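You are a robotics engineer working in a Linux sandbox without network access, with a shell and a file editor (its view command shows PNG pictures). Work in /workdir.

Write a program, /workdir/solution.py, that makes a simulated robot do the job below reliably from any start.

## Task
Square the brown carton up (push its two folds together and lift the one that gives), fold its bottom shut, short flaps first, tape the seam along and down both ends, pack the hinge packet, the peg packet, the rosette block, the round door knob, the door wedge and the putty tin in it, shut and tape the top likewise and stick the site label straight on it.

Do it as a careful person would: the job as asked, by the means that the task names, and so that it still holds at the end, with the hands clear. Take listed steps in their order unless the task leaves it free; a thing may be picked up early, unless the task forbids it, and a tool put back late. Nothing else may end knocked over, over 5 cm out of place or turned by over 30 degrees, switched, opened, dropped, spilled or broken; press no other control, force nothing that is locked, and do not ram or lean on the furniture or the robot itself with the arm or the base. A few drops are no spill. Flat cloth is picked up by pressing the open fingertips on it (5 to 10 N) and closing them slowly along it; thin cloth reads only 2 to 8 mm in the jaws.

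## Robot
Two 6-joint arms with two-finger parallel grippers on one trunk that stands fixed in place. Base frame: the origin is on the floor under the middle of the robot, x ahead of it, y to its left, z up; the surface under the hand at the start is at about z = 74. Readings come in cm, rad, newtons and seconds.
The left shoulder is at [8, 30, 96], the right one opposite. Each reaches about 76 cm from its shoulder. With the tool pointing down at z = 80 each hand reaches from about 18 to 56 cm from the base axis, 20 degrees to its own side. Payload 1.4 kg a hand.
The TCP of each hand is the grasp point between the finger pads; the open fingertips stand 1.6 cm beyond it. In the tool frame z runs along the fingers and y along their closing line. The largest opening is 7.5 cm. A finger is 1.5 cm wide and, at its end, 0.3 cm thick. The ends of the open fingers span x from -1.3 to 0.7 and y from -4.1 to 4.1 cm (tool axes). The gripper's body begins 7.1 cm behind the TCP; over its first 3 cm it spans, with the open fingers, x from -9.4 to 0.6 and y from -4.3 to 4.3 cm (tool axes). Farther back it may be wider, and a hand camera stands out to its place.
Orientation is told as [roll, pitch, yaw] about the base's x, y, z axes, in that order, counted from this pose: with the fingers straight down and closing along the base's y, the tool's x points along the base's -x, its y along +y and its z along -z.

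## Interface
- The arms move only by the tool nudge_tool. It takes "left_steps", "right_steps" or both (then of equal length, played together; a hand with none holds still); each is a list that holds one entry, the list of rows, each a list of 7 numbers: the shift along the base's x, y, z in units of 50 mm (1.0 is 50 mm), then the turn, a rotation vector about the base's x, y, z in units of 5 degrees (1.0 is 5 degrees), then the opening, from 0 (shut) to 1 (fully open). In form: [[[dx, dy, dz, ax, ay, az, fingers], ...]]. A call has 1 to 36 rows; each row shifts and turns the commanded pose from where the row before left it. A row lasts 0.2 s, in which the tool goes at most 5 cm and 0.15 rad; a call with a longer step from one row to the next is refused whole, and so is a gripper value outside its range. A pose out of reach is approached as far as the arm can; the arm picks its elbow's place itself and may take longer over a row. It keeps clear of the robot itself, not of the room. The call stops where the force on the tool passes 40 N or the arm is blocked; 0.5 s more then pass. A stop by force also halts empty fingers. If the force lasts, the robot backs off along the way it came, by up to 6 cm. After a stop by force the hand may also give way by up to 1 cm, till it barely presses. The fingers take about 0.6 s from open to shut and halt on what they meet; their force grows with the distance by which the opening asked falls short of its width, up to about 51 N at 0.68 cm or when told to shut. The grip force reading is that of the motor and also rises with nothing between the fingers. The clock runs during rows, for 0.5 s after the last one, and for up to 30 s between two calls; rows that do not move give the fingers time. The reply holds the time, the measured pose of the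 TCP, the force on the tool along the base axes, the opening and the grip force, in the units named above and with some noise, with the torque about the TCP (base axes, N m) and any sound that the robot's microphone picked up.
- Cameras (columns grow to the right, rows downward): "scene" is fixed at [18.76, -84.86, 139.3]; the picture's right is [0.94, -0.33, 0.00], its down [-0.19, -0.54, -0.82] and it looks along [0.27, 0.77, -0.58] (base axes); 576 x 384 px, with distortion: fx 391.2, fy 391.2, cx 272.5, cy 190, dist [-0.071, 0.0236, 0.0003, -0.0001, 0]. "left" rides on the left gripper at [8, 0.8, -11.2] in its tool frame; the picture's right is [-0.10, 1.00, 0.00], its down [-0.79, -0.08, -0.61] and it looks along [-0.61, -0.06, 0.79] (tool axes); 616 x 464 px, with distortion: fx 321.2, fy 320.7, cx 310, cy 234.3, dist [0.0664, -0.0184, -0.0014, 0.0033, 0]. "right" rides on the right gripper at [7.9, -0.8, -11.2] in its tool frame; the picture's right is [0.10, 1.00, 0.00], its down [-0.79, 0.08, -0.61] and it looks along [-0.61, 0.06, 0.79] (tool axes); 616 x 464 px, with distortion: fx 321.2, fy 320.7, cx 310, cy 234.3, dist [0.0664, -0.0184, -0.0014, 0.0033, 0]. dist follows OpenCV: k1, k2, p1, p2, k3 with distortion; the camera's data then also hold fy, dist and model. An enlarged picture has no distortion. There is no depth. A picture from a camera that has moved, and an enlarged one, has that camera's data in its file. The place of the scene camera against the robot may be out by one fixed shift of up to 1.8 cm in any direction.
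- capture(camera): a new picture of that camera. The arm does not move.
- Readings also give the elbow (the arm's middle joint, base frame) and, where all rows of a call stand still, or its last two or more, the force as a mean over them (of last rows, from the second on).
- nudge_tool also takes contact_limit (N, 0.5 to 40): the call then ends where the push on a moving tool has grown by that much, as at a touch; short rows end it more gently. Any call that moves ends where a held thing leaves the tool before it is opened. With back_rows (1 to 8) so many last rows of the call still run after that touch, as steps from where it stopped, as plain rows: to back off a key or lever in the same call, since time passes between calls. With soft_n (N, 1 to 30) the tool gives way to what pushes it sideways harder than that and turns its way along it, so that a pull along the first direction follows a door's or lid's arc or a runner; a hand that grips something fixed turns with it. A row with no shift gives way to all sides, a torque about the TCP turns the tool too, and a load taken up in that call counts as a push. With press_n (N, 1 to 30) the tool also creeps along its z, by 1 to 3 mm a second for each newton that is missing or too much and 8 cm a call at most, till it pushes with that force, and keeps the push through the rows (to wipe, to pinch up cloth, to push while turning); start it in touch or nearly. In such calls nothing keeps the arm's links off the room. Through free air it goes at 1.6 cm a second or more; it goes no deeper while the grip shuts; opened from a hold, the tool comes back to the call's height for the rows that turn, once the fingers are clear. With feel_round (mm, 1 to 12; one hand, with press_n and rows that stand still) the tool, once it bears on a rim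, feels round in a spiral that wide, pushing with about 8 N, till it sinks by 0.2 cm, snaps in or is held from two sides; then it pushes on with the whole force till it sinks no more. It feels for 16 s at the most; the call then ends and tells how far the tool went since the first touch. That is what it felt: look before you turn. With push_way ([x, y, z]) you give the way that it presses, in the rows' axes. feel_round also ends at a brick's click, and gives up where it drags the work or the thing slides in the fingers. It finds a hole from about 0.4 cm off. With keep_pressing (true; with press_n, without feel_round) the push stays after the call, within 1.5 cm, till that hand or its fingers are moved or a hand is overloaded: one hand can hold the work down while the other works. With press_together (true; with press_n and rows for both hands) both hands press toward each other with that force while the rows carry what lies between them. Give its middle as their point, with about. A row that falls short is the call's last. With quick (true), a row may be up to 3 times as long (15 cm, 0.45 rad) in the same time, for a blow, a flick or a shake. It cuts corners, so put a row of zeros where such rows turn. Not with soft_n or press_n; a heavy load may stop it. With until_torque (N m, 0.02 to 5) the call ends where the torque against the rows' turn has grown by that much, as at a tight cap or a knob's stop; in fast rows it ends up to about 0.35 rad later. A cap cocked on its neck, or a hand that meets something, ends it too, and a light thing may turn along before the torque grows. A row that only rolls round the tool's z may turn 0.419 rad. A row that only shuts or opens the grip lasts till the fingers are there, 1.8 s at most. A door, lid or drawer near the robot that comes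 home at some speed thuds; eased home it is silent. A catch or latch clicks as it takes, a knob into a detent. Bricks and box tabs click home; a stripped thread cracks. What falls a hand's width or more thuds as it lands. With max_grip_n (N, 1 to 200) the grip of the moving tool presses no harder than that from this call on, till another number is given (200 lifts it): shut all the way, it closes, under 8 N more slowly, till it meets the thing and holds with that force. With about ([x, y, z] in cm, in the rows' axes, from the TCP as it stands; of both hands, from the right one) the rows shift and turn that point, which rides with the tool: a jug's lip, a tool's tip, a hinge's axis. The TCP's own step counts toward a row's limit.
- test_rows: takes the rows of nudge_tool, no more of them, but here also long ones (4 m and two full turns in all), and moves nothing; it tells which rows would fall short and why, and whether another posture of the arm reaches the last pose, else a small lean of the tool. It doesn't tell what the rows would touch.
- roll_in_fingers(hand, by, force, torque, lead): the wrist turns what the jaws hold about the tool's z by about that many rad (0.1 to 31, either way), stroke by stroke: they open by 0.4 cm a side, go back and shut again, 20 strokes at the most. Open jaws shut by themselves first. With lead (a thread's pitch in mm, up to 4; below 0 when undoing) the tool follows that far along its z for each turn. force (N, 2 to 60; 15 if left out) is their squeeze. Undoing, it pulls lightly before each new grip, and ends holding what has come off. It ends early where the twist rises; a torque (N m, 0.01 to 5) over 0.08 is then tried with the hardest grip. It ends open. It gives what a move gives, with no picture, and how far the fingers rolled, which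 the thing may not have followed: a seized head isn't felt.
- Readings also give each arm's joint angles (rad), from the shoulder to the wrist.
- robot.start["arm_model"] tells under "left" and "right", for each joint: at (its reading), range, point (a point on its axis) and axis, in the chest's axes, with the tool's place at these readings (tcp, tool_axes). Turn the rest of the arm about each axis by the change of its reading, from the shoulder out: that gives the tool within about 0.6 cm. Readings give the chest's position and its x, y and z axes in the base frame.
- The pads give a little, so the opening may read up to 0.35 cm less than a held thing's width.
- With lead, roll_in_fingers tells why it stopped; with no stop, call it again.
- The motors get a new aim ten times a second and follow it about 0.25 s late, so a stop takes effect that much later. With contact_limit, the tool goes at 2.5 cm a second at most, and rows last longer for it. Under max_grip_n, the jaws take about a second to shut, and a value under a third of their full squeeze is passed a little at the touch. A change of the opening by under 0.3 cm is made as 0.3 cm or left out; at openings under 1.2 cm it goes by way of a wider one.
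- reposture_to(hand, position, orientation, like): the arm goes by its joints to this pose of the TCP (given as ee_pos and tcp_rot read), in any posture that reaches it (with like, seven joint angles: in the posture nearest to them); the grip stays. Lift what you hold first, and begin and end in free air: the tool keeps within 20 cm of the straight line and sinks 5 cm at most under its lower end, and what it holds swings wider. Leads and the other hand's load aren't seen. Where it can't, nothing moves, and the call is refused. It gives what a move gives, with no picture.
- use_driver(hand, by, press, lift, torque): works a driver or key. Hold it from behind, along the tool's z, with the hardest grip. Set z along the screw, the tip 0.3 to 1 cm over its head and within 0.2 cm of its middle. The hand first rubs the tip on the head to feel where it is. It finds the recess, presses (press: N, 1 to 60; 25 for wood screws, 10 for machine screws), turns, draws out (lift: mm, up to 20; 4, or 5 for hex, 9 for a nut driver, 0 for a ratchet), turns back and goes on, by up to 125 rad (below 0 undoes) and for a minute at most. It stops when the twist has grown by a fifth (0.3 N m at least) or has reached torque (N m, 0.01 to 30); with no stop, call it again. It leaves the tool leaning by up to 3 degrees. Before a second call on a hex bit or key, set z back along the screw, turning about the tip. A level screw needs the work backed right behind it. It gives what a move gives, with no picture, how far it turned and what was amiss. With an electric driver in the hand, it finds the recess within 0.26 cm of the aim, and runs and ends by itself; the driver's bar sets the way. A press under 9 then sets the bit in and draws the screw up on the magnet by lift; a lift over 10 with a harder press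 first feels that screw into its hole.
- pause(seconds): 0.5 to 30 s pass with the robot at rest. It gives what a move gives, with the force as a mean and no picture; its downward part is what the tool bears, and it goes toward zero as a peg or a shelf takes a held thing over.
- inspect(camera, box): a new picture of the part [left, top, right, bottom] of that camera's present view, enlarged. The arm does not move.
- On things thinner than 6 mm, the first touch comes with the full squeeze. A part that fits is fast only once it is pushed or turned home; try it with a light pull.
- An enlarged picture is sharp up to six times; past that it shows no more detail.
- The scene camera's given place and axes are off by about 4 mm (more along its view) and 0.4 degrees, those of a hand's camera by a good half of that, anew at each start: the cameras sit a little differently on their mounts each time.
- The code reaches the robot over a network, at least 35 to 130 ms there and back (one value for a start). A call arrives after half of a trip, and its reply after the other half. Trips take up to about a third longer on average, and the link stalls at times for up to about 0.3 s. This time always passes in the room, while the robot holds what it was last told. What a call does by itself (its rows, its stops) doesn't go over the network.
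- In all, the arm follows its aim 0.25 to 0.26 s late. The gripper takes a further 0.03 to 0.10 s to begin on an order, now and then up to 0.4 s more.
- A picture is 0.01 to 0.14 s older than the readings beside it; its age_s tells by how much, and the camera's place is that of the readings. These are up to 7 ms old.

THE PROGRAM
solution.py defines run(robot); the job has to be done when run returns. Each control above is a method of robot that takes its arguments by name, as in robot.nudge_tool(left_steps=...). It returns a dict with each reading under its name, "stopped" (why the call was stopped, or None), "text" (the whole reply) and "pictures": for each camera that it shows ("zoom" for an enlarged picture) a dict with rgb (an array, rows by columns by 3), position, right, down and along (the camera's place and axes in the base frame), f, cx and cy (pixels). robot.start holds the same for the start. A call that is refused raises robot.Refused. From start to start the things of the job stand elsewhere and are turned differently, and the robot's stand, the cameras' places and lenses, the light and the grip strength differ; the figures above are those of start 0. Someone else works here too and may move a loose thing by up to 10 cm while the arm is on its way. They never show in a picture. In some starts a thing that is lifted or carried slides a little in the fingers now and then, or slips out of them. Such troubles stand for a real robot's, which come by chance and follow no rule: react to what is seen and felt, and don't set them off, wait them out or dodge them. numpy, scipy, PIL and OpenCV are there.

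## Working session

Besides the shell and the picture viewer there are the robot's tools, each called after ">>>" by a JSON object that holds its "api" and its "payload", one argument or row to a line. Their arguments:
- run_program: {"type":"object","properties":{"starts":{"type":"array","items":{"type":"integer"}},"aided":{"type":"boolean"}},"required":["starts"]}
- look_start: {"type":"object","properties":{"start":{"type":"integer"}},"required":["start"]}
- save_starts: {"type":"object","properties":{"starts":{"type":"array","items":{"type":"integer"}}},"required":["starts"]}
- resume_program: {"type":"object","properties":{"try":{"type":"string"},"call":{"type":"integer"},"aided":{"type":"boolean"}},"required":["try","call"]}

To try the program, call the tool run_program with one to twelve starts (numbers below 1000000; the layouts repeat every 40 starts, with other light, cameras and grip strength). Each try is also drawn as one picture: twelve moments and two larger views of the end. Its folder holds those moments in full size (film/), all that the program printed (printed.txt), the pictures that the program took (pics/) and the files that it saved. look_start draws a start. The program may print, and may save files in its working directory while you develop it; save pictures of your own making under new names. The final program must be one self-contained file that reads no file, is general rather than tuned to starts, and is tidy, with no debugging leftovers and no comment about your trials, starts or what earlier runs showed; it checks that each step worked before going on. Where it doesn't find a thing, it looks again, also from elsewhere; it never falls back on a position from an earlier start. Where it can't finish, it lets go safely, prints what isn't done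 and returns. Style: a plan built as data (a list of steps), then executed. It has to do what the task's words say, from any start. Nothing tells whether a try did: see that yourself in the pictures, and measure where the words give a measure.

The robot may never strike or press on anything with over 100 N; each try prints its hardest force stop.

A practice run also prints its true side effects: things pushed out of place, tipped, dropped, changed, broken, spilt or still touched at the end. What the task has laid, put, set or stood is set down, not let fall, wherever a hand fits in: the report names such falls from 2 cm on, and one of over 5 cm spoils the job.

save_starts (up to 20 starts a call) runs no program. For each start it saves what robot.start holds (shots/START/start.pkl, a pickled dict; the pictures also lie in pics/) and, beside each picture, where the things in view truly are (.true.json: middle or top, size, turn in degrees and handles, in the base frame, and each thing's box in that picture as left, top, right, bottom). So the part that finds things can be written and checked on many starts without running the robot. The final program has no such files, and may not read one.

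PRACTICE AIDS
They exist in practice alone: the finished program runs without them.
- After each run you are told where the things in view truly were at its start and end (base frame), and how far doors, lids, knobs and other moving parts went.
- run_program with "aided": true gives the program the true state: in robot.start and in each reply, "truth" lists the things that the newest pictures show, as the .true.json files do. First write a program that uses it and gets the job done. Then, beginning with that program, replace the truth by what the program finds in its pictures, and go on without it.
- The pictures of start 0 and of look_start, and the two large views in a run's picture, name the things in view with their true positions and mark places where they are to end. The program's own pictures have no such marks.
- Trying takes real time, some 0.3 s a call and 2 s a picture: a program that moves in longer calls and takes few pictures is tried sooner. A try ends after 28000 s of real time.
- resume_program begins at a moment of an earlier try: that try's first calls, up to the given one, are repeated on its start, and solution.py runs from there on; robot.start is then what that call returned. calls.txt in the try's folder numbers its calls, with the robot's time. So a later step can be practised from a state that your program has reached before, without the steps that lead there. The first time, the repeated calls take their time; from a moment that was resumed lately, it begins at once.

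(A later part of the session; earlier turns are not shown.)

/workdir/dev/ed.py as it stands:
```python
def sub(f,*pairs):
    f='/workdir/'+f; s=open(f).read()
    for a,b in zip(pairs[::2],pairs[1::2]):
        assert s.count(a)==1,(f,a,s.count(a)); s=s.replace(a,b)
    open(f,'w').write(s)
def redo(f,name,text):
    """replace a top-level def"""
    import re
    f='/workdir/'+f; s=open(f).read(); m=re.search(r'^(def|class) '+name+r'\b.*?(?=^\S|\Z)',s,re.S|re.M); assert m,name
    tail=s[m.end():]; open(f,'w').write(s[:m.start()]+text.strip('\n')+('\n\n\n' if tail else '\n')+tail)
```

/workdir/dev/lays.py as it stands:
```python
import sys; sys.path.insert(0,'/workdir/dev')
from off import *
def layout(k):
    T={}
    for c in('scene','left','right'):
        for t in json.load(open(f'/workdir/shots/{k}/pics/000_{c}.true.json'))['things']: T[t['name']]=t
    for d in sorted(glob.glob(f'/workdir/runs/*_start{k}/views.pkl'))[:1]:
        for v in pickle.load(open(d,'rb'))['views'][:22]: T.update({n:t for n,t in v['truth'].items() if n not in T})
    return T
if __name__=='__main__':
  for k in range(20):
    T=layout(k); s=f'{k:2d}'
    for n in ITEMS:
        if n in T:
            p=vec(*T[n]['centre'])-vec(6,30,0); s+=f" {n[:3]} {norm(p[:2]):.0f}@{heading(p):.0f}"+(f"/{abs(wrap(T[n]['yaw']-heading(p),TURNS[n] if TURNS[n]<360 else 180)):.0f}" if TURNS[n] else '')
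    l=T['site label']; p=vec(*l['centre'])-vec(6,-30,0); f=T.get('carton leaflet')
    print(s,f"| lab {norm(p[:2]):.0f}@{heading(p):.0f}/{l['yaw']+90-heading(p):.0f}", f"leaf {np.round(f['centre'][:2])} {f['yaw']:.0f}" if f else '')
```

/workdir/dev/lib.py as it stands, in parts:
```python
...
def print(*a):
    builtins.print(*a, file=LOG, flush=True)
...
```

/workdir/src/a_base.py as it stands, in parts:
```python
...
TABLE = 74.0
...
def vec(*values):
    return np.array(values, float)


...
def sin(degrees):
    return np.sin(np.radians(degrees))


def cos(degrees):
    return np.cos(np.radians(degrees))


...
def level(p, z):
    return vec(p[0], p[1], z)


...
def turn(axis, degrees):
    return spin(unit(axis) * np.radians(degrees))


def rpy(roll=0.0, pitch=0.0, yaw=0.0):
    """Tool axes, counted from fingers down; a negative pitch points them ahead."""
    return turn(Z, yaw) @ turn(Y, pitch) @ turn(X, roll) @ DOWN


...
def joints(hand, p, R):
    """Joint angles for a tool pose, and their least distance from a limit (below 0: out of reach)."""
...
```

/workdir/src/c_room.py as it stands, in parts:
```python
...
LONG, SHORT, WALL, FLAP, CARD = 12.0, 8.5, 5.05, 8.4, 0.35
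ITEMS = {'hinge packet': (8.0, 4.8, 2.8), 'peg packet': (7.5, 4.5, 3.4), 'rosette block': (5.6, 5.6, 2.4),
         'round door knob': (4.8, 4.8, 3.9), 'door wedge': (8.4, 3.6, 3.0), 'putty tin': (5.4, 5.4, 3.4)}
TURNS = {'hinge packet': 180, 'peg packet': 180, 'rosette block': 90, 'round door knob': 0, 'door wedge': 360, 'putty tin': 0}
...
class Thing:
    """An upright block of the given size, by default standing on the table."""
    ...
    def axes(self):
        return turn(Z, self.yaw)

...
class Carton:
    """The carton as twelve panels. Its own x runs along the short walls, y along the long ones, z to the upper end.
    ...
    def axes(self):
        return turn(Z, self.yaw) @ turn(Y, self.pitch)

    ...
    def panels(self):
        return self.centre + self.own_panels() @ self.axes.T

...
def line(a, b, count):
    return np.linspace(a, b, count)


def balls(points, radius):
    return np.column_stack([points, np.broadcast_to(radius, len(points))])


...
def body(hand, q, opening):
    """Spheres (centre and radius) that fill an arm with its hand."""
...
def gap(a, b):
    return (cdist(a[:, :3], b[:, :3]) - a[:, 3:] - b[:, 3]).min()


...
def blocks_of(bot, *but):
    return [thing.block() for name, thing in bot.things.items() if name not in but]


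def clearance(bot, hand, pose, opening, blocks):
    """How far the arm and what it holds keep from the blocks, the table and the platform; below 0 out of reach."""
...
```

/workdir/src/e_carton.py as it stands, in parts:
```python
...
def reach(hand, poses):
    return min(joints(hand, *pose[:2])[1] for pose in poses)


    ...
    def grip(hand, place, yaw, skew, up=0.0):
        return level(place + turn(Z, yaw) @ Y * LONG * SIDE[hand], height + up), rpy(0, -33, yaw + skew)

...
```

```bash
cd /workdir; python3 dev/lays.py; cat dev/off.py | head -60
```

```text
 0 hin 29@-4/5 peg 29@22/43 ros 59@-17/6 rou 41@1 doo 54@-7/81 put 58@5 | lab 41@-29/29 
 1 hin 50@6/12 peg 36@-1/13 ros 53@-4/23 rou 65@-2 doo 61@9/33 put 46@26 | lab 49@-22/1 
 2 hin 47@8/82 peg 44@35/71 ros 39@24/14 rou 56@8 doo 55@27/11 put 68@16 | lab 46@-6/6 
 3 hin 29@6/55 peg 34@28/63 ros 62@-24/38 rou 43@13 doo 48@21/13 put 58@12 | lab 30@-28/13 leaf [79.  8.] -95
 4 hin 27@-6/4 peg 51@18/81 ros 41@21/17 rou 58@10 doo 28@27/69 put 58@-17 | lab 39@-23/23 
 5 hin 53@31/1 peg 31@35/46 ros 44@45/17 rou 38@26 doo 48@20/38 put 62@10 | lab 35@-2/-1 
 6 hin 41@8/72 peg 63@20/42 ros 61@-14/44 rou 43@25 doo 51@1/17 put 54@12 | lab 45@-19/43 
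 7 hin 46@14/9 peg 29@43/53 ros 51@1/13 rou 58@25 doo 39@55/89 put 34@24 | lab 31@0/0 
 8 hin 41@29/35 peg 62@13/16 ros 65@-9/16 rou 34@-3 doo 51@-7/2 put 47@7 | lab 46@-24/32 
 9 hin 36@17/45 peg 70@14/89 ros 52@24/2 rou 48@35 doo 60@8/18 put 64@24 | lab 57@-2/-5 
"""offline: from off import *  -> all of src + views(run)"""
import sys,glob,pickle,os,json,time,numpy as np
np.set_printoptions(precision=2,suppress=True,linewidth=170,legacy='1.25')
exec(''.join(open(f).read() for f in sorted(glob.glob('/workdir/src/*.py'))))
def note(*a): print(*a)
import types
SOL = sys.modules['sol'] = types.ModuleType('sol')
for _c in (Thing, Carton): _c.__module__ = 'sol'; setattr(SOL, _c.__name__, _c)
def views(run,pick=lambda v:True):
    d=f'/workdir/runs/{run}'; D=pickle.load(open(d+'/views.pkl','rb'))
    if not os.path.exists(d+'/sums.pkl'): pickle.dump({int(cv2.imread(f).sum()):f for f in glob.glob(d+'/pics/*.png')},open(d+'/sums.pkl','wb'))
    S=pickle.load(open(d+'/sums.pkl','rb')); out=[]
    for w in D['views']:
        v=View.__new__(View); v.__dict__.update(w)
        if not pick(v) or v.sum not in S: continue
        v.file=S[v.sum]; v.rgb=cv2.imread(v.file)[...,::-1].copy(); v.free=np.full(v.rgb.shape[:2],255,np.uint8)
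        v.maps={}
        if v.camera in HANDS: cv2.fillPoly(v.free,[FINGER_OUTLINE],0)
        if hasattr(v,'table'): v.hide_arms()
        out.append(v)
    return out,D
def mont(ims,cols,width,f='/workdir/tmp/m.png'):
    ims=[cv2.resize(i if i.ndim==3 else cv2.cvtColor(i,cv2.COLOR_GRAY2RGB),(width,int(width*ims[0].shape[0]/ims[0].shape[1])),interpolation=cv2.INTER_AREA) for i in ims]; ims+=[ims[0]*0]*(-len(ims)%cols)
    cv2.imwrite(f,np.vstack([np.hstack(ims[i:i+cols]) for i in range(0,len(ims),cols)])[...,::-1])
def recal(run):
    """survey views of a run, calibrated afresh (cached)"""
    V,D=views(run); f=f'/workdir/runs/{run}/cal.pkl'; V=V[:22]
    if not os.path.exists(f):
        for v in V: v.eye,v.axes=v.given
        found,_=adjust(V[1:]); V[0].correct(None,found['scene'][1]); pickle.dump((found,[(v.eye,v.axes) for v in V]),open(f,'wb'))
    found,P=pickle.load(open(f,'rb'))
    for v,p in zip(V,P): v.eye,v.axes=p; v.arms={h:(q+found[h][0],o) for h,(q,o) in v.arms.items()}
    return V,D
def poly(im,v,P,col=(0,255,0),k=1,closed=True):
    P=np.array(P); Q=np.vstack([np.linspace(a,b,12) for a,b in zip(P,np.roll(P,-1,0))][:None if closed else -1]); px=v.project(Q)*k+(k-1)/2
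    for a,b in zip(px,px[1:]):
        if np.isfinite(a+b).all() and abs(a).max()<1e4: cv2.line(im,tuple((a*16).astype(int)),tuple((b*16).astype(int)),col,1,cv2.LINE_AA,4)
def drawblock(im,v,t,col=(0,255,0),k=1):
    C=lambda z:[t.centre+t.axes@(t.size/2*vec(a,b,z)) for a,b in((1,1),(1,-1),(-1,-1),(-1,1))]
    poly(im,v,C(1),col,k); poly(im,v,C(-1),col,k)
    for a,b in zip(C(1),C(-1)): poly(im,v,[a,b],col,k,False)
def snap(run,name,nth=0):
    S=[s for s in pickle.load(open(f'/workdir/runs/{run}/state.pkl','rb')).values() if s['name']==name][nth]
    b=Bot.__new__(Bot); b.arm={h:Arm.__new__(Arm) for h in HANDS}
    for h in HANDS: b.arm[h].__dict__.update(S['arms'][h])
    b.left,b.right=b.arm['left'],b.arm['right']; b.things,b.known=S['things'],S['known']; return b

def draw(v,things,col=(0,255,0),im=None):
    im=(v.rgb*np.where(v.free>0,1,.6)[...,None]).astype(np.uint8) if im is None else im
    for t in things:
        pr=Probe(t); w,_,o=pr.weights(t,v,[]); P=v.project(pr.points(t)[:len(w)])
        for p,oo in zip(P[w>0],o[w>0]): cv2.circle(im,tuple((p*16).astype(int)),16,col if oo else (255,0,255),-1,cv2.LINE_AA,4)
    return imTraceback (most recent call last):
  File "/workdir/dev/lays.py", line 16, in <module>
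    l=T['site label']; p=vec(*l['centre'])-vec(6,-30,0); f=T.get('carton leaflet')
      ~^^^^^^^^^^^^^^
KeyError: 'site label'
```

View /workdir/start0/pics/000_scene.png

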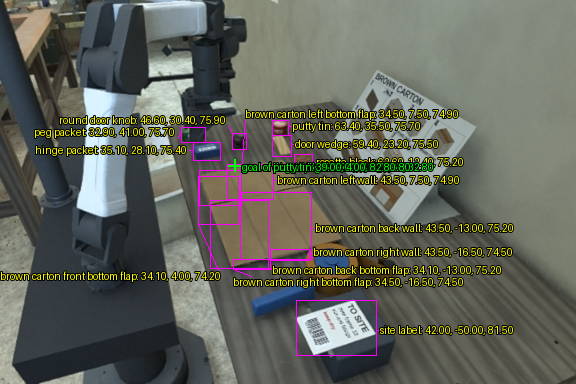

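```bash
cd /workdir; cat src/g_tape.py; cat src/f_turn.py
```

```text
# ---------------------------------------------------------------- the tape gun

ROLLER, HANDLE, ROLL = vec(14.15, -5.05, 0), vec(-7, -1.7, 0.1), vec(3.4, 0.8, 0)
REVERSED = rpy(0, 0, 180)
GUN = np.array([(u, -1.7, 0, 1.9) for u in (-13.8, -11, -8, -5)]
               + [(*(ROLL + 2.8 * turn(Z, angle) @ X), 3.0) for angle in range(0, 360, 60)]
               + [(10, -3, 0, 2.9), (14.15, -5, 1.5, 1.4), (14.15, -5, -1.5, 1.4)])


def hold_of(gun, grip, up=0.0):
    return gun.centre + gun.axes @ HANDLE + up * Z, gun.axes @ grip


def carrying_grip(home):
    """The fingers point the farther ahead, the farther away the gun belongs."""
    return rpy(0, np.interp(home.centre[0], [40, 52], [-12, -35]), 0)


def taping_place(bot):
    """A little to the right of the work place, as far as the feeder leaves room for the gun."""
    places = [bot.known['work place'] + y * Y for y in (-5, -4, -3, -2, -1)]
    return max(places, key=lambda place: min(4.0, bot.things['feeder'].distance(place + vec(0, -17.6, 9))))


def parking_place(bot):
    """A free place where the gun lies across the right arm, so that the hand can take it either way round."""
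    place = taping_place(bot)
    flat = bot.things['carton'].block()
    fixed = [bot.things['feeder'], Thing((30, 34, 27), place + 2 * Y)]
    lying = fixed + [Thing(flat.size + vec(0, 4, 0), middle, yaw) for middle, yaw in ((flat.centre, flat.yaw), (squaring_place(bot), flat.yaw / 2))]
    choices = []
    for radius in range(18, 49, 2):
        for bearing in range(-80, 40, 4):
            for across in (-110, -100, -90, -80, -70, 70, 80, 90, 100, 110):
                axes = turn(Z, bearing + across)
                gun = Thing(SIZES['gun'], vec(6, -30, 0) + turn(Z, bearing) @ X * radius - axes @ HANDLE, bearing + across, name='gun')
                spheres = moved(GUN, gun.centre, axes)
                on_table = min(spheres[4:, 0].min() - bot.known['edges'][0], spheres[4:, 1].min() - bot.known['edges'][1])
                choices.append((min(room(spheres, lying), on_table + 1, 5.0), gun))
    best = (-np.inf, None)
    for free, gun in sorted(choices, key=lambda c: (-c[0], norm(c[1].centre - bot.things['gun'].centre))):
        if free <= best[0]:
            break
        poses = [hold_of(gun, grip, up) for grip in (carrying_grip(bot.things['gun']), REVERSED) for up in (0, 8)]
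        hands = [PLATFORM, fixed[0], Thing((17.4, 24.4, 19.2), place)]
        if reach('right', poses) > 0.08:
            free = min(free, *(1 + room(body('right', joints('right', *pose)[0], 5)[:-3], hands) for pose in poses))
            best = max(best, (free, gun), key=lambda choice: choice[0])
    require(best[0] > 0.5, 'there is no room to lay the tape gun by')
    note('park', best[0], best[1].centre, best[1].yaw)
    return best[1]


def take_gun(bot, grip):
    def plan():
        p, R = hold_of(bot.things['gun'], grip)
        return dict(right=(p - 5 * R[:, 2] + 2 * Z, R, 1)), p, R

    find(bot, 'gun', hands=['right'])
    _, p, R = approach(bot, 'gun', plan)
    gun, arm = bot.things['gun'], bot.right
    bot.known['target'] = 'gun'
    bot.go('right', (p - 3.5 * R[:, 2], R, 0.8), settle=1)
    bot.go('right', (p,), step=1, settle=1)
    bot.go('right', (None, None, 0), rest=4)
    require(1.5 < arm.opening < 2.9, 'the handle of the tape gun is not in the fingers')
    p, R = arm.pose()
    shift, axes = R.T @ (gun.centre - p), grip.T
    shift[1] = -(axes @ HANDLE)[1]
    bot.known['gun in hand'] = shift, axes
    arm.held, arm.load, arm.point = moved(GUN, shift, axes), (3.8, shift + axes @ X), shift + axes @ ROLLER
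    del bot.things['gun']
    spy_gun(bot, 'taken')
    bot.go('right', (arm.aim[0] + 9 * Z,), step=2)


def gun_pose(bot, point, at, axes):
    """The tool pose that brings a point of the held gun to a place, with the gun's axes as given."""
    shift, held = bot.known['gun in hand']
    R = axes @ held.T
    return at - axes @ point - R @ shift, R


def lay_gun(bot, gun):
    arm = bot.right
    p, R = gun_pose(bot, NONE, gun.centre, gun.axes)
    travel(bot, right=(p + 9 * Z, R, 0))
    bot.go('right', (p + 3 * Z,), settle=1)
    spy_gun(bot, 'over')
    bot.go('right', (p,), step=0.6, rest=1)
    arm.held, arm.load, arm.point = np.zeros((0, 4)), (0.0, NONE), 1.2 * Z
    bot.go('right', (None, None, 0.7), rest=3)
    bot.go('right', (p - 5 * R[:, 2] + 2 * Z,))
    bot.things['gun'] = gun
    spy_gun(bot, 'laid')


def park_gun(bot):
    bot.known['home of the gun'], bot.known['parking place'] = bot.things['gun'], parking_place(bot)
    take_gun(bot, carrying_grip(bot.things['gun']))
    lay_gun(bot, bot.known['parking place'])


def return_gun(bot):
    home = bot.known['home of the gun']
    take_gun(bot, carrying_grip(home))
    lay_gun(bot, home)
    gun = find(bot, 'gun', hands=['right'])
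    require(norm(gun.centre - home.centre) < 4 and abs(wrap(gun.yaw - home.yaw)) < 20, 'the tape gun is not back in its place')


def hold_down(bot):
    """The left hand presses on both long flaps, near the left end of the seam."""
    box = bot.things['carton']
    R = end_on(box.axes[:, 1], 40)
    p = tip(box.centre + 8.5 * box.axes[:, 1] + (WALL + CARD) * Z, R)
    travel(bot, left=(p + 4 * Z, R, 0.65))
    bot.go('left', (p + Z,), (p,), (None, None, None, -16 * Z), step=1)


def rolling(bot, y, z, lean, push=NONE):
    """The waypoint with the gun's roller so far along the seam from its middle, and so high over it."""
    box = bot.things['carton']
    along = box.axes[:, 1]
    u, v = along * sin(lean) - Z * cos(lean), -along * cos(lean) - Z * sin(lean)
    at = box.centre + y * along + (WALL + CARD + z) * Z
    return *gun_pose(bot, ROLLER, at, np.column_stack([u, v, np.cross(u, v)])), 0, push


def lay_tape(bot):
    """Rolls a strip up the right end wall and along the whole seam; the left hand makes way once the tape holds."""
    along = bot.things['carton'].axes[:, 1]

    def roll(*stages, **options):
        bot.go('right', *[rolling(bot, *stage) for stage in stages], **options)

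    travel(bot, right=rolling(bot, -16, 2, 8)[:3])
    roll((-15, -6, 8), step=1.5, settle=2)
    spy_gun(bot, 'near')
    bot.heard = ''
    roll((-13.4, -6, 8), (-13.4, -6, 8, 5.5 * along), step=0.5, rest=2)
    roll((-13.4, -2.6, 8, 5.5 * along), (-13.4, -1.4, 8, 2.5 * along), (-13.6, -0.4, 8), step=0.6)
    spy_gun(bot, 'up')
    roll((-13.4, 1.8, 5), (-11.2, 2, 0), step=0.8, settle=1)
    roll((-11.2, 1.2, 0), (-11.2, 1.2, 0, -8 * Z), step=0.4, rest=1)
    spy_gun(bot, 'land'); show(bot, 'land', ['right'])
    roll((-1, 1.2, 0, along - 8 * Z), step=0.8)
    spy_gun(bot, 'top')
    require('rip' in bot.heard, 'no tape has come off the roll')
    p, R = bot.left.aim
    bot.go('left', (None, None, None, NONE), (p + 3 * Z,), step=1)
    bot.go('left', (p + 5 * Z + 10 * along,), *swing('left', (p + 5 * Z + 10 * along, R), posture('left', ASIDE), 3), step=4.5)
    roll((10.5, 1.2, 5, along - 7 * Z), (12, 1.2, 8, along - 5 * Z), (13.2, 1.4, 10), step=1)
    spy_gun(bot, 'end')


def cut_tape(bot):
    """Lowers the roller beyond the far edge till the blade behind it meets the tape."""
    bot.heard = ''
    for y, lean in ((14.6, 10), (15.6, 20), (14.2, 25)):
        bot.go('right', rolling(bot, y, 1.5, lean), step=1)
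        for z in np.arange(-0.8, -5, -0.8):
            if 'snap' not in bot.heard:
                bot.go('right', rolling(bot, y, z, lean), step=0.5, rest=1)
                spy_gun(bot, 'cut')
        bot.go('right', rolling(bot, y, 1.5, lean), step=1)
        if 'snap' in bot.heard:
            break
    require('snap' in bot.heard, 'the tape is not cut')
    bot.go('right', rolling(bot, 15, 5, 5), rolling(bot, -12, 7, 0), step=4)


def lay_gun_by(bot):
    lay_gun(bot, bot.known['parking place'])
    bot.things['carton'] = bot.things['carton'].but(upper=[90] * 4)
    find(bot, 'carton')


ASIDE = (-50, -15, 115, 65, 90, -20)


# ---------------------------------------------------------------- turning the carton

def swivel(bot, half, lever, first, degrees, place):
    """Turns the shut carton on the table: two fingers push opposite walls, each near one end of its wall."""
    box = bot.things['carton']
    top = box.centre[2] + WALL + CARD

    def stage(hand, share, push=0.0, away=0.0, up=0.0):
        out = turn(Z, first + degrees * share) @ X * SIDE[hand]
        edge = box.place + (place - box.place) * share + out * (half + CARD / 2 + away)
        edge = level(edge + np.cross(Z, out) * lever * np.sign(degrees), top + up)
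        offset = edge - vec(6, 30 * SIDE[hand], top)
        R = rpy(0, -np.clip(2 * (norm(offset) - 37), 15, 35) - 1.5 * up, heading(offset))
        return against(edge, -out, R, 2.5), R, 0, -push * out

    travel(bot, **{h: stage(h, 0, away=1.6, up=5)[:3] for h in HANDS})
    bot.both(lambda h: [stage(h, 0, away=1.6), stage(h, 0)], step=2)
    count = int(abs(degrees) / 10) + 1
    bot.both(lambda h: [stage(h, share, 1.5) for share in line(0, 1, count + 1)[1:]], step=1.5, rest=1)
    spy(bot, 'swivel')
    bot.both(lambda h: [stage(h, 1, away=1.5), stage(h, 1, away=2, up=5)], step=2)
    bot.things['carton'] = box.but(place=place, yaw=wrap(box.yaw + degrees, 180) if abs(first + degrees - 90) < 45 and half == LONG
                                   else box.yaw + degrees)
    return find(bot, 'carton')


def turn_round(bot):
    """Turns the carton end for end."""
    place = taping_place(bot)
    box = bot.things['carton']
    box = swivel(bot, SHORT, 8, box.yaw, 100 - box.yaw, place)
    box = swivel(bot, LONG, 5.5, box.yaw - 90, 180 - box.yaw, place)
    require(abs(box.yaw) < 14 and norm(box.place - place) < 5, 'the carton has not turned round')


def lay_over(bot):
    """Lays the carton on its far wall. Two fingertips nip it by the near edges of its end walls and lift it,
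    so that it swings round between them till its open end faces the robot."""
    box = bot.things['carton']
    goal = box.but(place=vec(max(43, bot.known['work place'][0] - 1), -1, TABLE), yaw=0.0, pitch=90.0)
    nip = vec(-6.8, 0, -1.3)
    start, end = (at.centre + at.axes @ nip for at in (box, goal))

    def stage(hand, share, height, push=0.0, away=0.0):
        F = turn(Z, box.yaw * (1 - share))
        out, ahead = F @ Y * SIDE[hand], F @ turn(Y, 35 + 35 * share) @ X
        R = frame(ahead * cos(40) - out * sin(40), SIDE[hand] * (ahead * sin(40) + out * cos(40)))
        return tip(level(start + (end - start) * share, height) + out * (LONG + CARD + 0.25 + away), R), R, 0, -push * out

    travel(bot, **{h: stage(h, 0, start[2] + 2, away=3)[:3] for h in HANDS})
    bot.both(lambda h: [stage(h, 0, start[2], away=0.8)], settle=2)
    bot.both(lambda h: [stage(h, 0, start[2]), stage(h, 0, start[2], 7.5)], step=0.6)
    spy(bot, 'nip', HANDS)
    bot.both(lambda h: [stage(h, 0.5, TABLE + 18, 7.5)], step=1)
    spy(bot, 'half', HANDS)
    bot.both(lambda h: [stage(h, 1, TABLE + 21, 7.5)], step=0.5, rest=6)
    spy(bot, 'hang', HANDS)
    bot.both(lambda h: [stage(h, 1, end[2] - 0.5, 7.5), stage(h, 1, end[2] - 0.5), stage(h, 1, end[2], away=1.5)], step=0.6)
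    bot.both(lambda h: [stage(h, 1, end[2] + 4, away=3)])
    bot.things['carton'] = goal.but(pitch=-90.0, skew=-box.skew, upper=box.lower, lower=[90] * 4)
    find(bot, 'carton')
```

```bash
cd /workdir; mkdir -p tmp; cat > tmp/pk1.py <<'E'
import sys; sys.path.insert(0,'/workdir/dev')
from lays import *
def walls(box):
    u=line(0,1,24)[:,None,None]; v=line(0,1,11)[None,:,None]
    return balls(np.vstack([(a+(b-a)*u+(d-a)*v).reshape(-1,3) for a,b,c,d in box.panels()[:8]]),CARD/2)
for wx in (39,45):
  box=Carton((wx,0),0,lower=[90]*4); W=walls(box)
  for x in (-3.4,3.4):
   for z in (2.2,5.3):
    print('work',wx,'x',x,'z',z,'   y=',np.arange(-8,8))
    for lean in (-25,-18,-10,0,10,20,30,40):
        R=rpy(0,-lean,-90); row=[]
        for y in range(-8,8):
            p=vec(wx+x,y,74.7+z); best=-9
            for k in (0,.5,1):
                up=Z+Y*np.tan(np.radians(lean))*k
                g=min(min(gap(body('left',joints('left',p+up*h,R)[0],6),W),10*joints('left',p+up*h,R)[1]) for h in (0,2,4,7,10,13,16,19-z))
                best=max(best,g)
            row.append(best)
        print(f'{lean:4d}',' '.join(f'{g:4.1f}' if g>-.3 else '   .' for g in row))
E
python3 tmp/pk1.py
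```

```text
work 39 x -3.4 z 2.2    y= [-8 -7 -6 -5 -4 -3 -2 -1  0  1  2  3  4  5  6  7]
 -25    .    .    .    .    .    .    .    .    .    .    .    .    .    .    .    .
 -18    .    .    .    .    .    .    .    .    .    .    .    .    .    .    .    .
 -10    .    .    .    .    .    .    .    .    .    .    .    . -0.2    .    .    .
   0    .    .    .    .    .    .    .    .    . -0.3 -0.3    .    .    . -0.3    .
  10    .    .    .    .    . -0.2 -0.2 -0.2 -0.2    .    .    .    .    . -0.3 -0.3
  20    .    .    . -0.3 -0.3 -0.3 -0.3 -0.3    .    .    . -0.2    . -0.2    .    .
  30    .    . -0.3 -0.3 -0.3 -0.3    .    .    .    .    . -0.3 -0.3    .    .    .
  40 -0.3 -0.2 -0.2 -0.2 -0.2 -0.2    .    .    .    .    .    .    .    .    .    .
work 39 x -3.4 z 5.3    y= [-8 -7 -6 -5 -4 -3 -2 -1  0  1  2  3  4  5  6  7]
 -25    .    .    .    .    .    .    .    .    .    .    .    .    .    .    .    .
 -18    .    .    .    .    .    .    .    .    .    .    .    .    .    .    .    .
 -10    .    .    .    .    .    .    .    .    .    .    .    .    .    .    .    .
   0    .    .    .    .    .    .    .    . -0.2 -0.3 -0.3    .    .    . -0.3    .
  10    .    .    .    .    . -0.2 -0.2 -0.2 -0.2    .    .    . -0.3    . -0.3 -0.2
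  20    .    .    . -0.3 -0.2 -0.2 -0.2 -0.2    .    .    . -0.2    . -0.2    .    .
  30    .    . -0.3 -0.3 -0.3 -0.3    .    .    .    .    . -0.3 -0.3    . -0.3    .
  40 -0.3 -0.2 -0.2 -0.2 -0.2 -0.2    .    .    .    . -0.2    .    .    .    .    .
work 39 x 3.4 z 2.2    y= [-8 -7 -6 -5 -4 -3 -2 -1  0  1  2  3  4  5  6  7]
 -25    .    .    .    .    .    .    .    .    .    .    .    .    .    .    .    .
 -18    .    .    .    .    .    .    .    .    .    .    .    .    .    .    .    .
 -10    .    .    .    .    .    .    .    .    .    .    .    .    .    .    .    .
   0    .    .    .    .    .    .    .    .    .    .    .    .    .    .    .    .
  10    .    .    .    .    .    .    .    .    .    .    .    .    .    .    .    .
  20    .    .    .    .    .    .    .    .    .    .    .    .    .    .    .    .
  30    .    . -0.3 -0.3 -0.3    .    .    .    .    .    .    .    .    .    .    .
  40    .    .    .    .    .    .    .    .    .    .    .    .    .    .    .    .
work 39 x 3.4 z 5.3    y= [-8 -7 -6 -5 -4 -3 -2 -1  0  1  2  3  4  5  6  7]
 -25    .    .    .    .    .    .    .    .    .    .    .    .    .    .    .    .
 -18    .    .    .    .    .    .    .    .    .    .    .    .    .    .    .    .
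 -10    .    .    .    .    .    .    .    .    .    .    .    .    .    .    .    .
   0    .    .    .    .    .    .    .    .    .    .    .    .    .    .    .    .
  10    .    .    .    .    .    . -0.3 -0.3 -0.3    .    .    . -0.3    . -0.3 -0.2
  20    .    .    . -0.3 -0.2 -0.2 -0.2 -0.2    .    .    . -0.2    . -0.2    .    .
  30    .    . -0.3 -0.3 -0.3 -0.3    .    .    .    .    . -0.3 -0.3    . -0.3    .
  40 -0.3 -0.2 -0.2 -0.2 -0.2 -0.2    .    .    .    . -0.2    .    .    .    .    .
work 45 x -3.4 z 2.2    y= [-8 -7 -6 -5 -4 -3 -2 -1  0  1  2  3  4  5  6  7]
 -25    .    .    .    .    .    .    .    .    .    .    .    .    .    .    .    .
 -18    .    .    .    .    .    .    .    .    .    .    .    .    .    .    .    .
 -10    .    .    .    .    .    .    .    .    .    .    .    .    .    .    .    .
   0    .    .    .    .    .    .    .    .    .    .    .    .    .    . -0.3    .
  10    .    .    .    .    . -0.3 -0.2 -0.2 -0.2    .    .    .    .    . -0.3 -0.3
  20    .    .    . -0.3 -0.3 -0.3 -0.3 -0.3    .    .    . -0.2    . -0.2    .    .
  30    .    . -0.3 -0.3 -0.3 -0.3    .    .    .    .    . -0.3 -0.3    .    .    .
  40 -0.3 -0.2 -0.2 -0.2 -0.2 -0.2    .    .    .    .    .    .    .    .    .    .
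work 45 x -3.4 z 5.3    y= [-8 -7 -6 -5 -4 -3 -2 -1  0  1  2  3  4  5  6  7]
 -25    .    .    .    .    .    .    .    .    .    .    .    .    .    .    .    .
 -18    .    .    .    .    .    .    .    .    .    .    .    .    .    .    .    .
 -10    .    .    .    .    .    .    .    .    .    .    .    .    .    .    .    .
   0    .    .    .    .    .    .    .    .    .    .    .    .    .    . -0.3    .
  10    .    .    .    .    . -0.3 -0.3 -0.3 -0.2    .    .    . -0.3    . -0.3 -0.2
  20    .    .    . -0.3 -0.2 -0.2 -0.2 -0.2    .    .    . -0.2    . -0.2    .    .
  30    .    . -0.3 -0.3 -0.3 -0.3    .    .    .    .    . -0.3 -0.3    . -0.3    .
  40 -0.3 -0.2 -0.2 -0.2 -0.2 -0.2    .    .    .    . -0.2    .    .    .    .    .
work 45 x 3.4 z 2.2    y= [-8 -7 -6 -5 -4 -3 -2 -1  0  1  2  3  4  5  6  7]
 -25    .    .    .    .    .    .    .    .    .    .    .    .    .    .    .    .
 -18    .    .    .    .    .    .    .    .    .    .    .    .    .    .    .    .
 -10    .    .    .    .    .    .    .    .    .    .    .    .    .    .    .    .
   0    .    .    .    .    .    .    .    .    .    .    .    .    .    .    .    .
  10    .    .    .    .    .    .    .    .    .    .    .    .    .    .    .    .
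  20    .    .    .    .    .    .    .    .    .    .    .    .    .    .    .    .
  30    .    .    .    .    .    .    .    .    .    .    .    .    .    .    .    .
  40    .    .    .    .    .    .    .    .    .    .    .    .    .    .    .    .
work 45 x 3.4 z 5.3    y= [-8 -7 -6 -5 -4 -3 -2 -1  0  1  2  3  4  5  6  7]
 -25    .    .    .    .    .    .    .    .    .    .    .    .    .    .    .    .
 -18    .    .    .    .    .    .    .    .    .    .    .    .    .    .    .    .
 -10    .    .    .    .    .    .    .    .    .    .    .    .    .    .    .    .
   0    .    .    .    .    .    .    .    .    .    .    .    .    .    .    .    .
  10    .    .    .    .    .    .    .    .    .    .    .    .    .    .    .    .
  20    .    .    .    .    .    .    .    .    .    .    .    .    . -0.2    .    .
  30    .    . -0.3 -0.3    .    .    .    .    .    .    . -0.3 -0.3    . -0.3    .
  40 -0.3 -0.2 -0.2 -0.2 -0.2 -0.2    .    .    .    . -0.2    .    .    .    .    .
```

```bash
cd /workdir; grep -n "FINGER_OUTLINE" -A3 src/b_calib.py | head -12
```

```text
5:FINGER_OUTLINE = np.array([(0, 464), (40, 340), (200, 170), (245, 170), (250, 335), (375, 335), (375, 160),
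6-                           (425, 160), (616, 330), (616, 464)])
7-
8-
--
24:        cv2.fillPoly(self.free, [FINGER_OUTLINE], 0)
25-        self.correct(arms[camera].offset, arms[camera].mount)
26-        self.hide_arms()
27-
```

View /workdir/start0/pics/000_left.png

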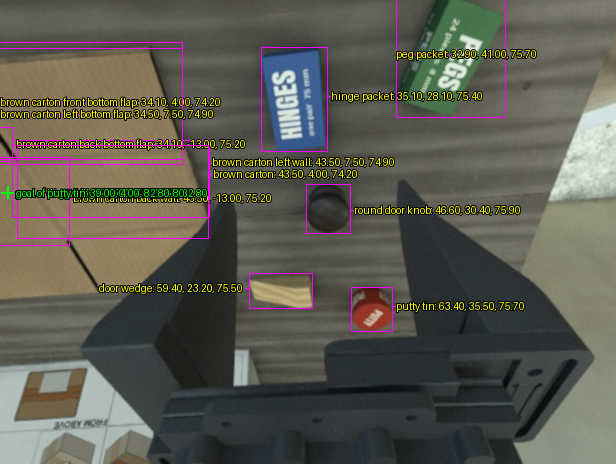

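```bash
cd /workdir; cat > tmp/pk1.py <<'E'
import sys; sys.path.insert(0,'/workdir/dev')
from lays import *
def walls(box):
    u=line(0,1,24)[:,None,None]; v=line(0,1,11)[None,:,None]
    return balls(np.vstack([(a+(b-a)*u+(d-a)*v).reshape(-1,3) for a,b,c,d in box.panels()[:8]]),CARD/2)
for wx in (39,45):
  box=Carton((wx,0),0,lower=[90]*4); W=walls(box)
  for x in (-3.1,3.1):
   for z in (2.2,5.3)[:1+(wx==39)]:
    print('work',wx,'x',x,'z',z,'   y=',np.arange(-7,7))
    for lean in (-25,-18,-10,0,10,20,30,40):
        row=[]
        for y in range(-7,7):
          p=vec(wx+x,y,74.7+z); best=-9
          for tilt in ((6,) if x<0 else (6,10)):
            R=turn(Y,-tilt*np.sign(x))@rpy(0,-lean,-90)
            for k in (0,.5,1):
                up=Z+Y*np.tan(np.radians(lean))*k-X*np.sign(x)*.15
                g=min(min(gap(body('left',joints('left',p+up*h,R)[0],5.8),W),10*joints('left',p+up*h,R)[1]) for h in (0,2,4,7,10,13,16,19-z))
                best=max(best,g)
          row.append(best)
        print(f'{lean:4d}',' '.join(f'{g:4.1f}' if g>0 else '   .' for g in row))
E
python3 tmp/pk1.py
```

```text
work 39 x -3.1 z 2.2    y= [-7 -6 -5 -4 -3 -2 -1  0  1  2  3  4  5  6]
 -25    .    .    .    .    .    .    .    .    .    .    .    .    .    .
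 -18    .    .    .    .    .    .    .    .    .    .    .    .    .    .
 -10    .    .    .    .    .    .    .    .    .    .    .    .    .    .
   0    .    .    .    .    .    .    .    .    .    .    .    .    .    .
  10    .    .    .    .    .  0.6  0.9  0.4    .    .    .    .    .    .
  20    .    .    .  0.7  0.9  0.9    .    .    .    .    .    .  0.3    .
  30    .  0.1  0.9  0.9  0.7    .    .    .    .    .    .    .    .    .
  40  0.7  0.8  0.8  0.8    .    .    .    .    .    .    .    .    .    .
work 39 x -3.1 z 5.3    y= [-7 -6 -5 -4 -3 -2 -1  0  1  2  3  4  5  6]
 -25    .    .    .    .    .    .    .    .    .    .    .    .    .    .
 -18    .    .    .    .    .    .    .    .    .    .    .    .    .    .
 -10    .    .    .    .    .    .    .    .    .    .    .    .    .    .
   0    .    .    .    .    .    .    .    .    .    .    .    .    .    .
  10    .    .    .    .    .    .  0.2  0.1    .    .    .    .    .    .
  20    .    .    .  0.7  0.9  0.9    .    .    .    .    .    .  0.3    .
  30    .  0.2  0.9  0.9  0.7    .    .    .    .    .    .    .    .  0.1
  40  0.7  0.8  0.8  0.8    .    .    .    .    .    .    .    .    .    .
work 39 x 3.1 z 2.2    y= [-7 -6 -5 -4 -3 -2 -1  0  1  2  3  4  5  6]
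 -25    .    .    .    .    .    .    .    .    .    .    .    .    .    .
 -18    .    .    .    .    .    .    .    .    .    .    .    .    .    .
 -10    .    .    .    .    .    .    .    .    .    .    .    .    .    .
   0    .    .    .    .    .    .    .    .  0.4  0.2    .    .    .    .
  10    .    .    .    .  0.5  1.2  1.1  0.4    .    .    .    .    .    .
  20    .    .    .  0.7  1.2  0.9    .    .    .    .    .    .  0.3    .
  30    .  0.2  1.1  1.2  0.7    .    .    .    .    .    .    .    .    .
  40  0.7  1.1  1.1  0.9    .    .    .    .    .    .    .    .    .    .
work 39 x 3.1 z 5.3    y= [-7 -6 -5 -4 -3 -2 -1  0  1  2  3  4  5  6]
 -25    .    .    .    .    .    .    .    .    .    .    .    .    .    .
 -18    .    .    .    .    .    .    .    .    .    .    .    .    .    .
 -10    .    .    .    .    .    .    .    .    .    .    .  0.3    .    .
   0    .    .    .    .    .  0.2  0.7  1.1  1.1  0.2    .    .    .    .
  10    .    .    .    .  0.5  1.2  1.2  0.4    .    .    .    .    .    .
  20    .    .    .  0.7  1.2  0.9    .    .    .    .    .    .  0.3    .
  30    .  0.2  1.1  1.1  0.7    .    .    .    .    .    .    .    .  0.1
  40  0.7  1.1  1.1  0.9    .    .    .    .    .    .    .    .    .    .
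work 45 x -3.1 z 2.2    y= [-7 -6 -5 -4 -3 -2 -1  0  1  2  3  4  5  6]
 -25    .    .    .    .    .    .    .    .    .    .    .    .    .    .
 -18    .    .    .    .    .    .    .    .    .    .    .    .    .    .
 -10    .    .    .    .    .    .    .    .    .    .    .    .    .    .
   0    .    .    .    .    .    .    .    .    .    .    .    .    .    .
  10    .    .    .    .    .    .    .    .    .    .    .    .    .    .
  20    .    .    .  0.3    .    .    .    .    .    .    .    .  0.3    .
  30    .  0.1  0.9  0.9  0.7    .    .    .    .    .    .    .    .    .
  40  0.7  0.8  0.8  0.8    .    .    .    .    .    .    .    .    .    .
work 45 x 3.1 z 2.2    y= [-7 -6 -5 -4 -3 -2 -1  0  1  2  3  4  5  6]
 -25    .    .    .    .    .    .    .    .    .    .    .    .    .    .
 -18    .    .    .    .    .    .    .    .    .    .    .    .    .    .
 -10    .    .    .    .    .    .    .    .    .    .    .    .    .    .
   0    .    .    .    .    .    .    .    .  0.0    .    .    .    .    .
  10    .    .    .    .  0.5  0.9  0.8  0.4    .    .    .    .    .    .
  20    .    .    .  0.7  1.2  0.9    .    .    .    .    .    .  0.3    .
  30    .  0.2  1.1  1.2  0.7    .    .    .    .    .    .    .    .    .
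  40  0.7  1.1  1.1  0.9    .    .    .    .    .    .    .    .    .    .
```

```bash
cd /workdir; cat > src/h_pack.py <<'E'


# ---------------------------------------------------------------- packing

# Where each thing goes, across and along the carton, and what it lies on. The short flaps must be able to dip in.
SLOTS = {'hinge packet': (-3.1, 0.8, None), 'peg packet': (3.1, 1.6, None),
         'rosette block': (-2.9, -6.9, None), 'door wedge': (3.3, -7.1, None),
         'round door knob': (3.1, -0.6, 'peg packet'), 'putty tin': (-3.1, -0.8, 'hinge packet')}


def holding(thing, grip, up=0.0, twist=0.0):
    """The tool pose for a grip (turn against the thing, lean, how far short of its middle) on a thing."""
    yaw, lean, short = grip
    F = turn(Z, thing.yaw + yaw + twist)
    R = F @ rpy(0, -lean)
    pads = level(thing.centre, thing.foot + up + 0.5 + 1.0 * cos(lean) + 0.7 * sin(abs(lean))) - short * F @ X
    return pads - 0.6 * R[:, 2], R


def grips(thing):
    """All grips across a thing, those nearest to its middle first."""
    period, spare = min(TURNS[thing.name], 180) or 15, (thing.size[0] / 2 - 1.3) * bool(TURNS[thing.name])
    found = []
    for yaw in range(0, 360, period):
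        heavy = 1.4 * cos(yaw) * (thing.name == 'door wedge')
        found += [(abs(short - heavy) + abs(lean - 20) / 15, (yaw, lean, short)) for lean in range(0, 51, 5)
                  for short in np.arange(-4, 5) * 0.65 if abs(short) <= spare and abs(short - heavy) < 2.7]
    return [grip for _, grip in sorted(found)]


def free_grip(bot, thing, grip, twist=0.0):
    """Whether the open hand can come down on a thing, with room to spare."""
    blocks = blocks_of(bot, thing.name)
    poses = [holding(thing, grip, up, twist) for up in (0, 5)]
    return reach('left', poses) > 0.06 and all(clearance(bot, 'left', pose, 7.5, blocks) > 0.5 for pose in poses)


def way_in(box, name, grip):
    """The poses by which the hand lowers a thing into its slot, leaning a little away from the nearer wall."""
    across, along, under = SLOTS[name]
    foot = TABLE + 2 * CARD + (ITEMS[under][2] if under else 0)
    slot = Thing(ITEMS[name], box.place + box.axes @ vec(across, along, 0), box.yaw - 90 - grip[0], foot, name)
    p, R = holding(slot, grip)
    rise, way = TABLE + 21 - foot, []
    for up in line(rise, 0, 7):
        share = max(0, up - 3) / rise
        F = turn(box.axes[:, 1], -6 * np.sign(across) * (1 - share) - 8 * share)
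        way.append((p + box.axes @ vec(-0.7 * across * share, 0.35 * up * sin(grip[1]), up), F @ R))
    return way, slot


def walls_of(box):
    u, v = line(0, 1, 24)[:, None, None], line(0, 1, 11)[:, None]
    return balls(np.vstack([(a + (b - a) * u + (d - a) * v).reshape(-1, 3) for a, b, _, d in box.panels()[:8]]), CARD / 2)


def room_inside(box, name, grip):
    way, walls = way_in(box, name, grip)[0], walls_of(box)
    return min(20 * reach('left', way), *(gap(body('left', joints('left', *pose)[0], ITEMS[name][1] + 0.9), walls) for pose in way))
E
cat > tmp/pk2.py <<'E'
import sys; sys.path.insert(0,'/workdir/dev')
from lays import *
for wx in (39,45):
  box=Carton((wx,0),0,lower=[90]*4)
  for n in SLOTS:
    t=Thing(ITEMS[n],(40,30),0,name=n); G=sorted(set(g[1:] for g in grips(t) if g[0] in (0,180)))
    print(wx,n,' '.join(f'{l}/{s:.1f}:{r:.1f}' for l,s in G for r in [room_inside(box,n,(0,l,s))] if r>0.2))
E
python3 tmp/pk2.py
```

```text
39 hinge packet 0/0.7:0.7 5/-1.3:0.5 5/-0.7:0.8 5/0.0:0.3 10/-2.6:0.9 10/-2.0:0.9 10/-1.3:0.5 15/-2.6:0.6
39 peg packet 
39 rosette block 30/1.3:0.7 35/0.0:0.4 35/0.7:0.7 35/1.3:0.5 40/-0.7:0.6 40/0.0:0.6 45/-1.3:0.7 45/-0.7:0.4 50/-1.3:0.6
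39 door wedge 20/2.6:0.4 25/2.0:0.5 25/2.6:0.8 30/1.3:0.6 30/2.0:0.7 35/0.7:0.8 35/1.3:0.7 40/-0.7:0.3 40/0.0:0.7 40/0.7:0.2 45/-1.3:0.6 45/-0.7:0.5 50/-2.0:0.3 50/-1.3:0.2
39 round door knob 5/0.0:0.8 10/0.0:0.7
39 putty tin 5/0.0:0.5 10/0.0:0.6
45 hinge packet 10/-2.0:0.4 10/-1.3:0.5 15/-2.6:0.6
45 peg packet 
45 rosette block 30/1.3:0.7 35/0.0:0.4 35/0.7:0.7 35/1.3:0.5 40/-0.7:0.6 40/0.0:0.6 45/-1.3:0.7 45/-0.7:0.4 50/-1.3:0.6
45 door wedge 20/2.6:0.4 25/2.0:0.5 25/2.6:0.5 30/1.3:0.6 30/2.0:0.5 35/0.7:0.5 35/1.3:0.4 40/-0.7:0.3 40/0.0:0.3 40/0.7:0.2
45 round door knob 
45 putty tin 10/0.0:0.4
```

```bash
cd /workdir; python3 - <<'E'
import sys; sys.path.insert(0,'dev')
from ed import *
redo('src/h_pack.py','way_in','''
def way_in(box, name, grip):
    """The poses by which the hand lowers a thing into its slot, leaning a little away from the nearer wall."""
    across, along, under = SLOTS[name]
    foot = TABLE + 2 * CARD + (ITEMS[under][2] if under else 0)
    slot = Thing(ITEMS[name], box.place + box.axes @ vec(across, along, 0), box.yaw - 90 - grip[0], foot, name)
    p, R = holding(slot, grip)
    rise, tilt, way = TABLE + 21 - foot, 5 if across < 0 else -5 if under else -9, []
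    for up in line(rise, 0, 7):
        share = max(0, up - 3) / (rise - 3)
        way.append((p + box.axes @ vec(-0.7 * across * share, 0, up), turn(box.axes[:, 1], tilt - (tilt + 6) * share) @ R))
    return way, slot
''')
E
python3 tmp/pk2.py
```

```text
39 hinge packet 0/0.7:0.6 5/-1.3:0.5 5/-0.7:0.7 5/0.0:0.4 10/-2.6:0.8 10/-2.0:0.8 10/-1.3:0.8 15/-2.6:0.8 15/-2.0:0.6 20/-2.6:0.5 30/2.6:0.3
39 peg packet 5/-2.0:0.4 5/-1.3:0.4 5/-0.7:0.3 10/-2.0:0.6
39 rosette block 30/0.7:0.2 30/1.3:0.6 35/0.0:0.4 35/0.7:0.6 35/1.3:0.7 40/-0.7:0.6 40/0.0:0.6 40/0.7:0.6 40/1.3:0.6 45/-1.3:0.6 45/-0.7:0.6 45/0.0:0.6 45/0.7:0.6 45/1.3:0.6 50/-1.3:0.6 50/-0.7:0.6 50/0.0:0.6 50/0.7:0.6 50/1.3:0.6
39 door wedge 20/2.6:0.4 25/2.0:0.5 25/2.6:1.2 30/1.3:0.6 30/2.0:1.3 30/2.6:1.5 35/0.7:0.8 35/1.3:1.5 35/2.0:1.5 35/2.6:1.4 40/-0.7:0.4 40/0.0:1.0 40/0.7:1.3 40/1.3:1.3 40/2.0:1.2 40/2.6:1.0 45/-1.3:0.6 45/-0.7:1.2 45/0.0:1.1 45/0.7:1.1 45/1.3:1.0 45/2.0:0.9 45/2.6:0.7 50/-2.0:0.8 50/-1.3:0.9 50/-0.7:0.9 50/0.0:0.8 50/0.7:0.7 50/1.3:0.7 50/2.0:0.6 50/2.6:0.5
39 round door knob 5/0.0:0.7 10/0.0:0.7
39 putty tin 5/0.0:0.4 10/0.0:0.5 15/0.0:0.2
45 hinge packet 15/-2.6:0.8 15/-2.0:0.6 20/-2.6:0.5 30/2.6:0.3
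45 peg packet 
45 rosette block 30/0.7:0.2 30/1.3:0.6 35/0.0:0.4 35/0.7:0.6 35/1.3:0.7 40/-0.7:0.6 40/0.0:0.6 40/0.7:0.6 40/1.3:0.6 45/-1.3:0.6 45/-0.7:0.6 45/0.0:0.6 45/0.7:0.6 45/1.3:0.6 50/-1.3:0.6 50/-0.7:0.6 50/0.0:0.6 50/0.7:0.6 50/1.3:0.6
45 door wedge 25/2.6:1.2 30/1.3:0.6 30/2.0:1.2 30/2.6:1.2 35/0.7:0.8 35/1.3:1.1 35/2.0:1.1 35/2.6:1.0 40/-0.7:0.4 40/0.0:1.0 40/0.7:0.9 40/1.3:0.9 40/2.0:0.8 40/2.6:0.8 45/-1.3:0.6 45/-0.7:0.8 45/0.0:0.7 45/0.7:0.6 45/1.3:0.6 45/2.0:0.5 45/2.6:0.4 50/-2.0:0.6 50/-1.3:0.5 50/-0.7:0.4 50/0.0:0.4 50/0.7:0.3 50/1.3:0.2
45 round door knob 
45 putty tin 15/0.0:0.2
```

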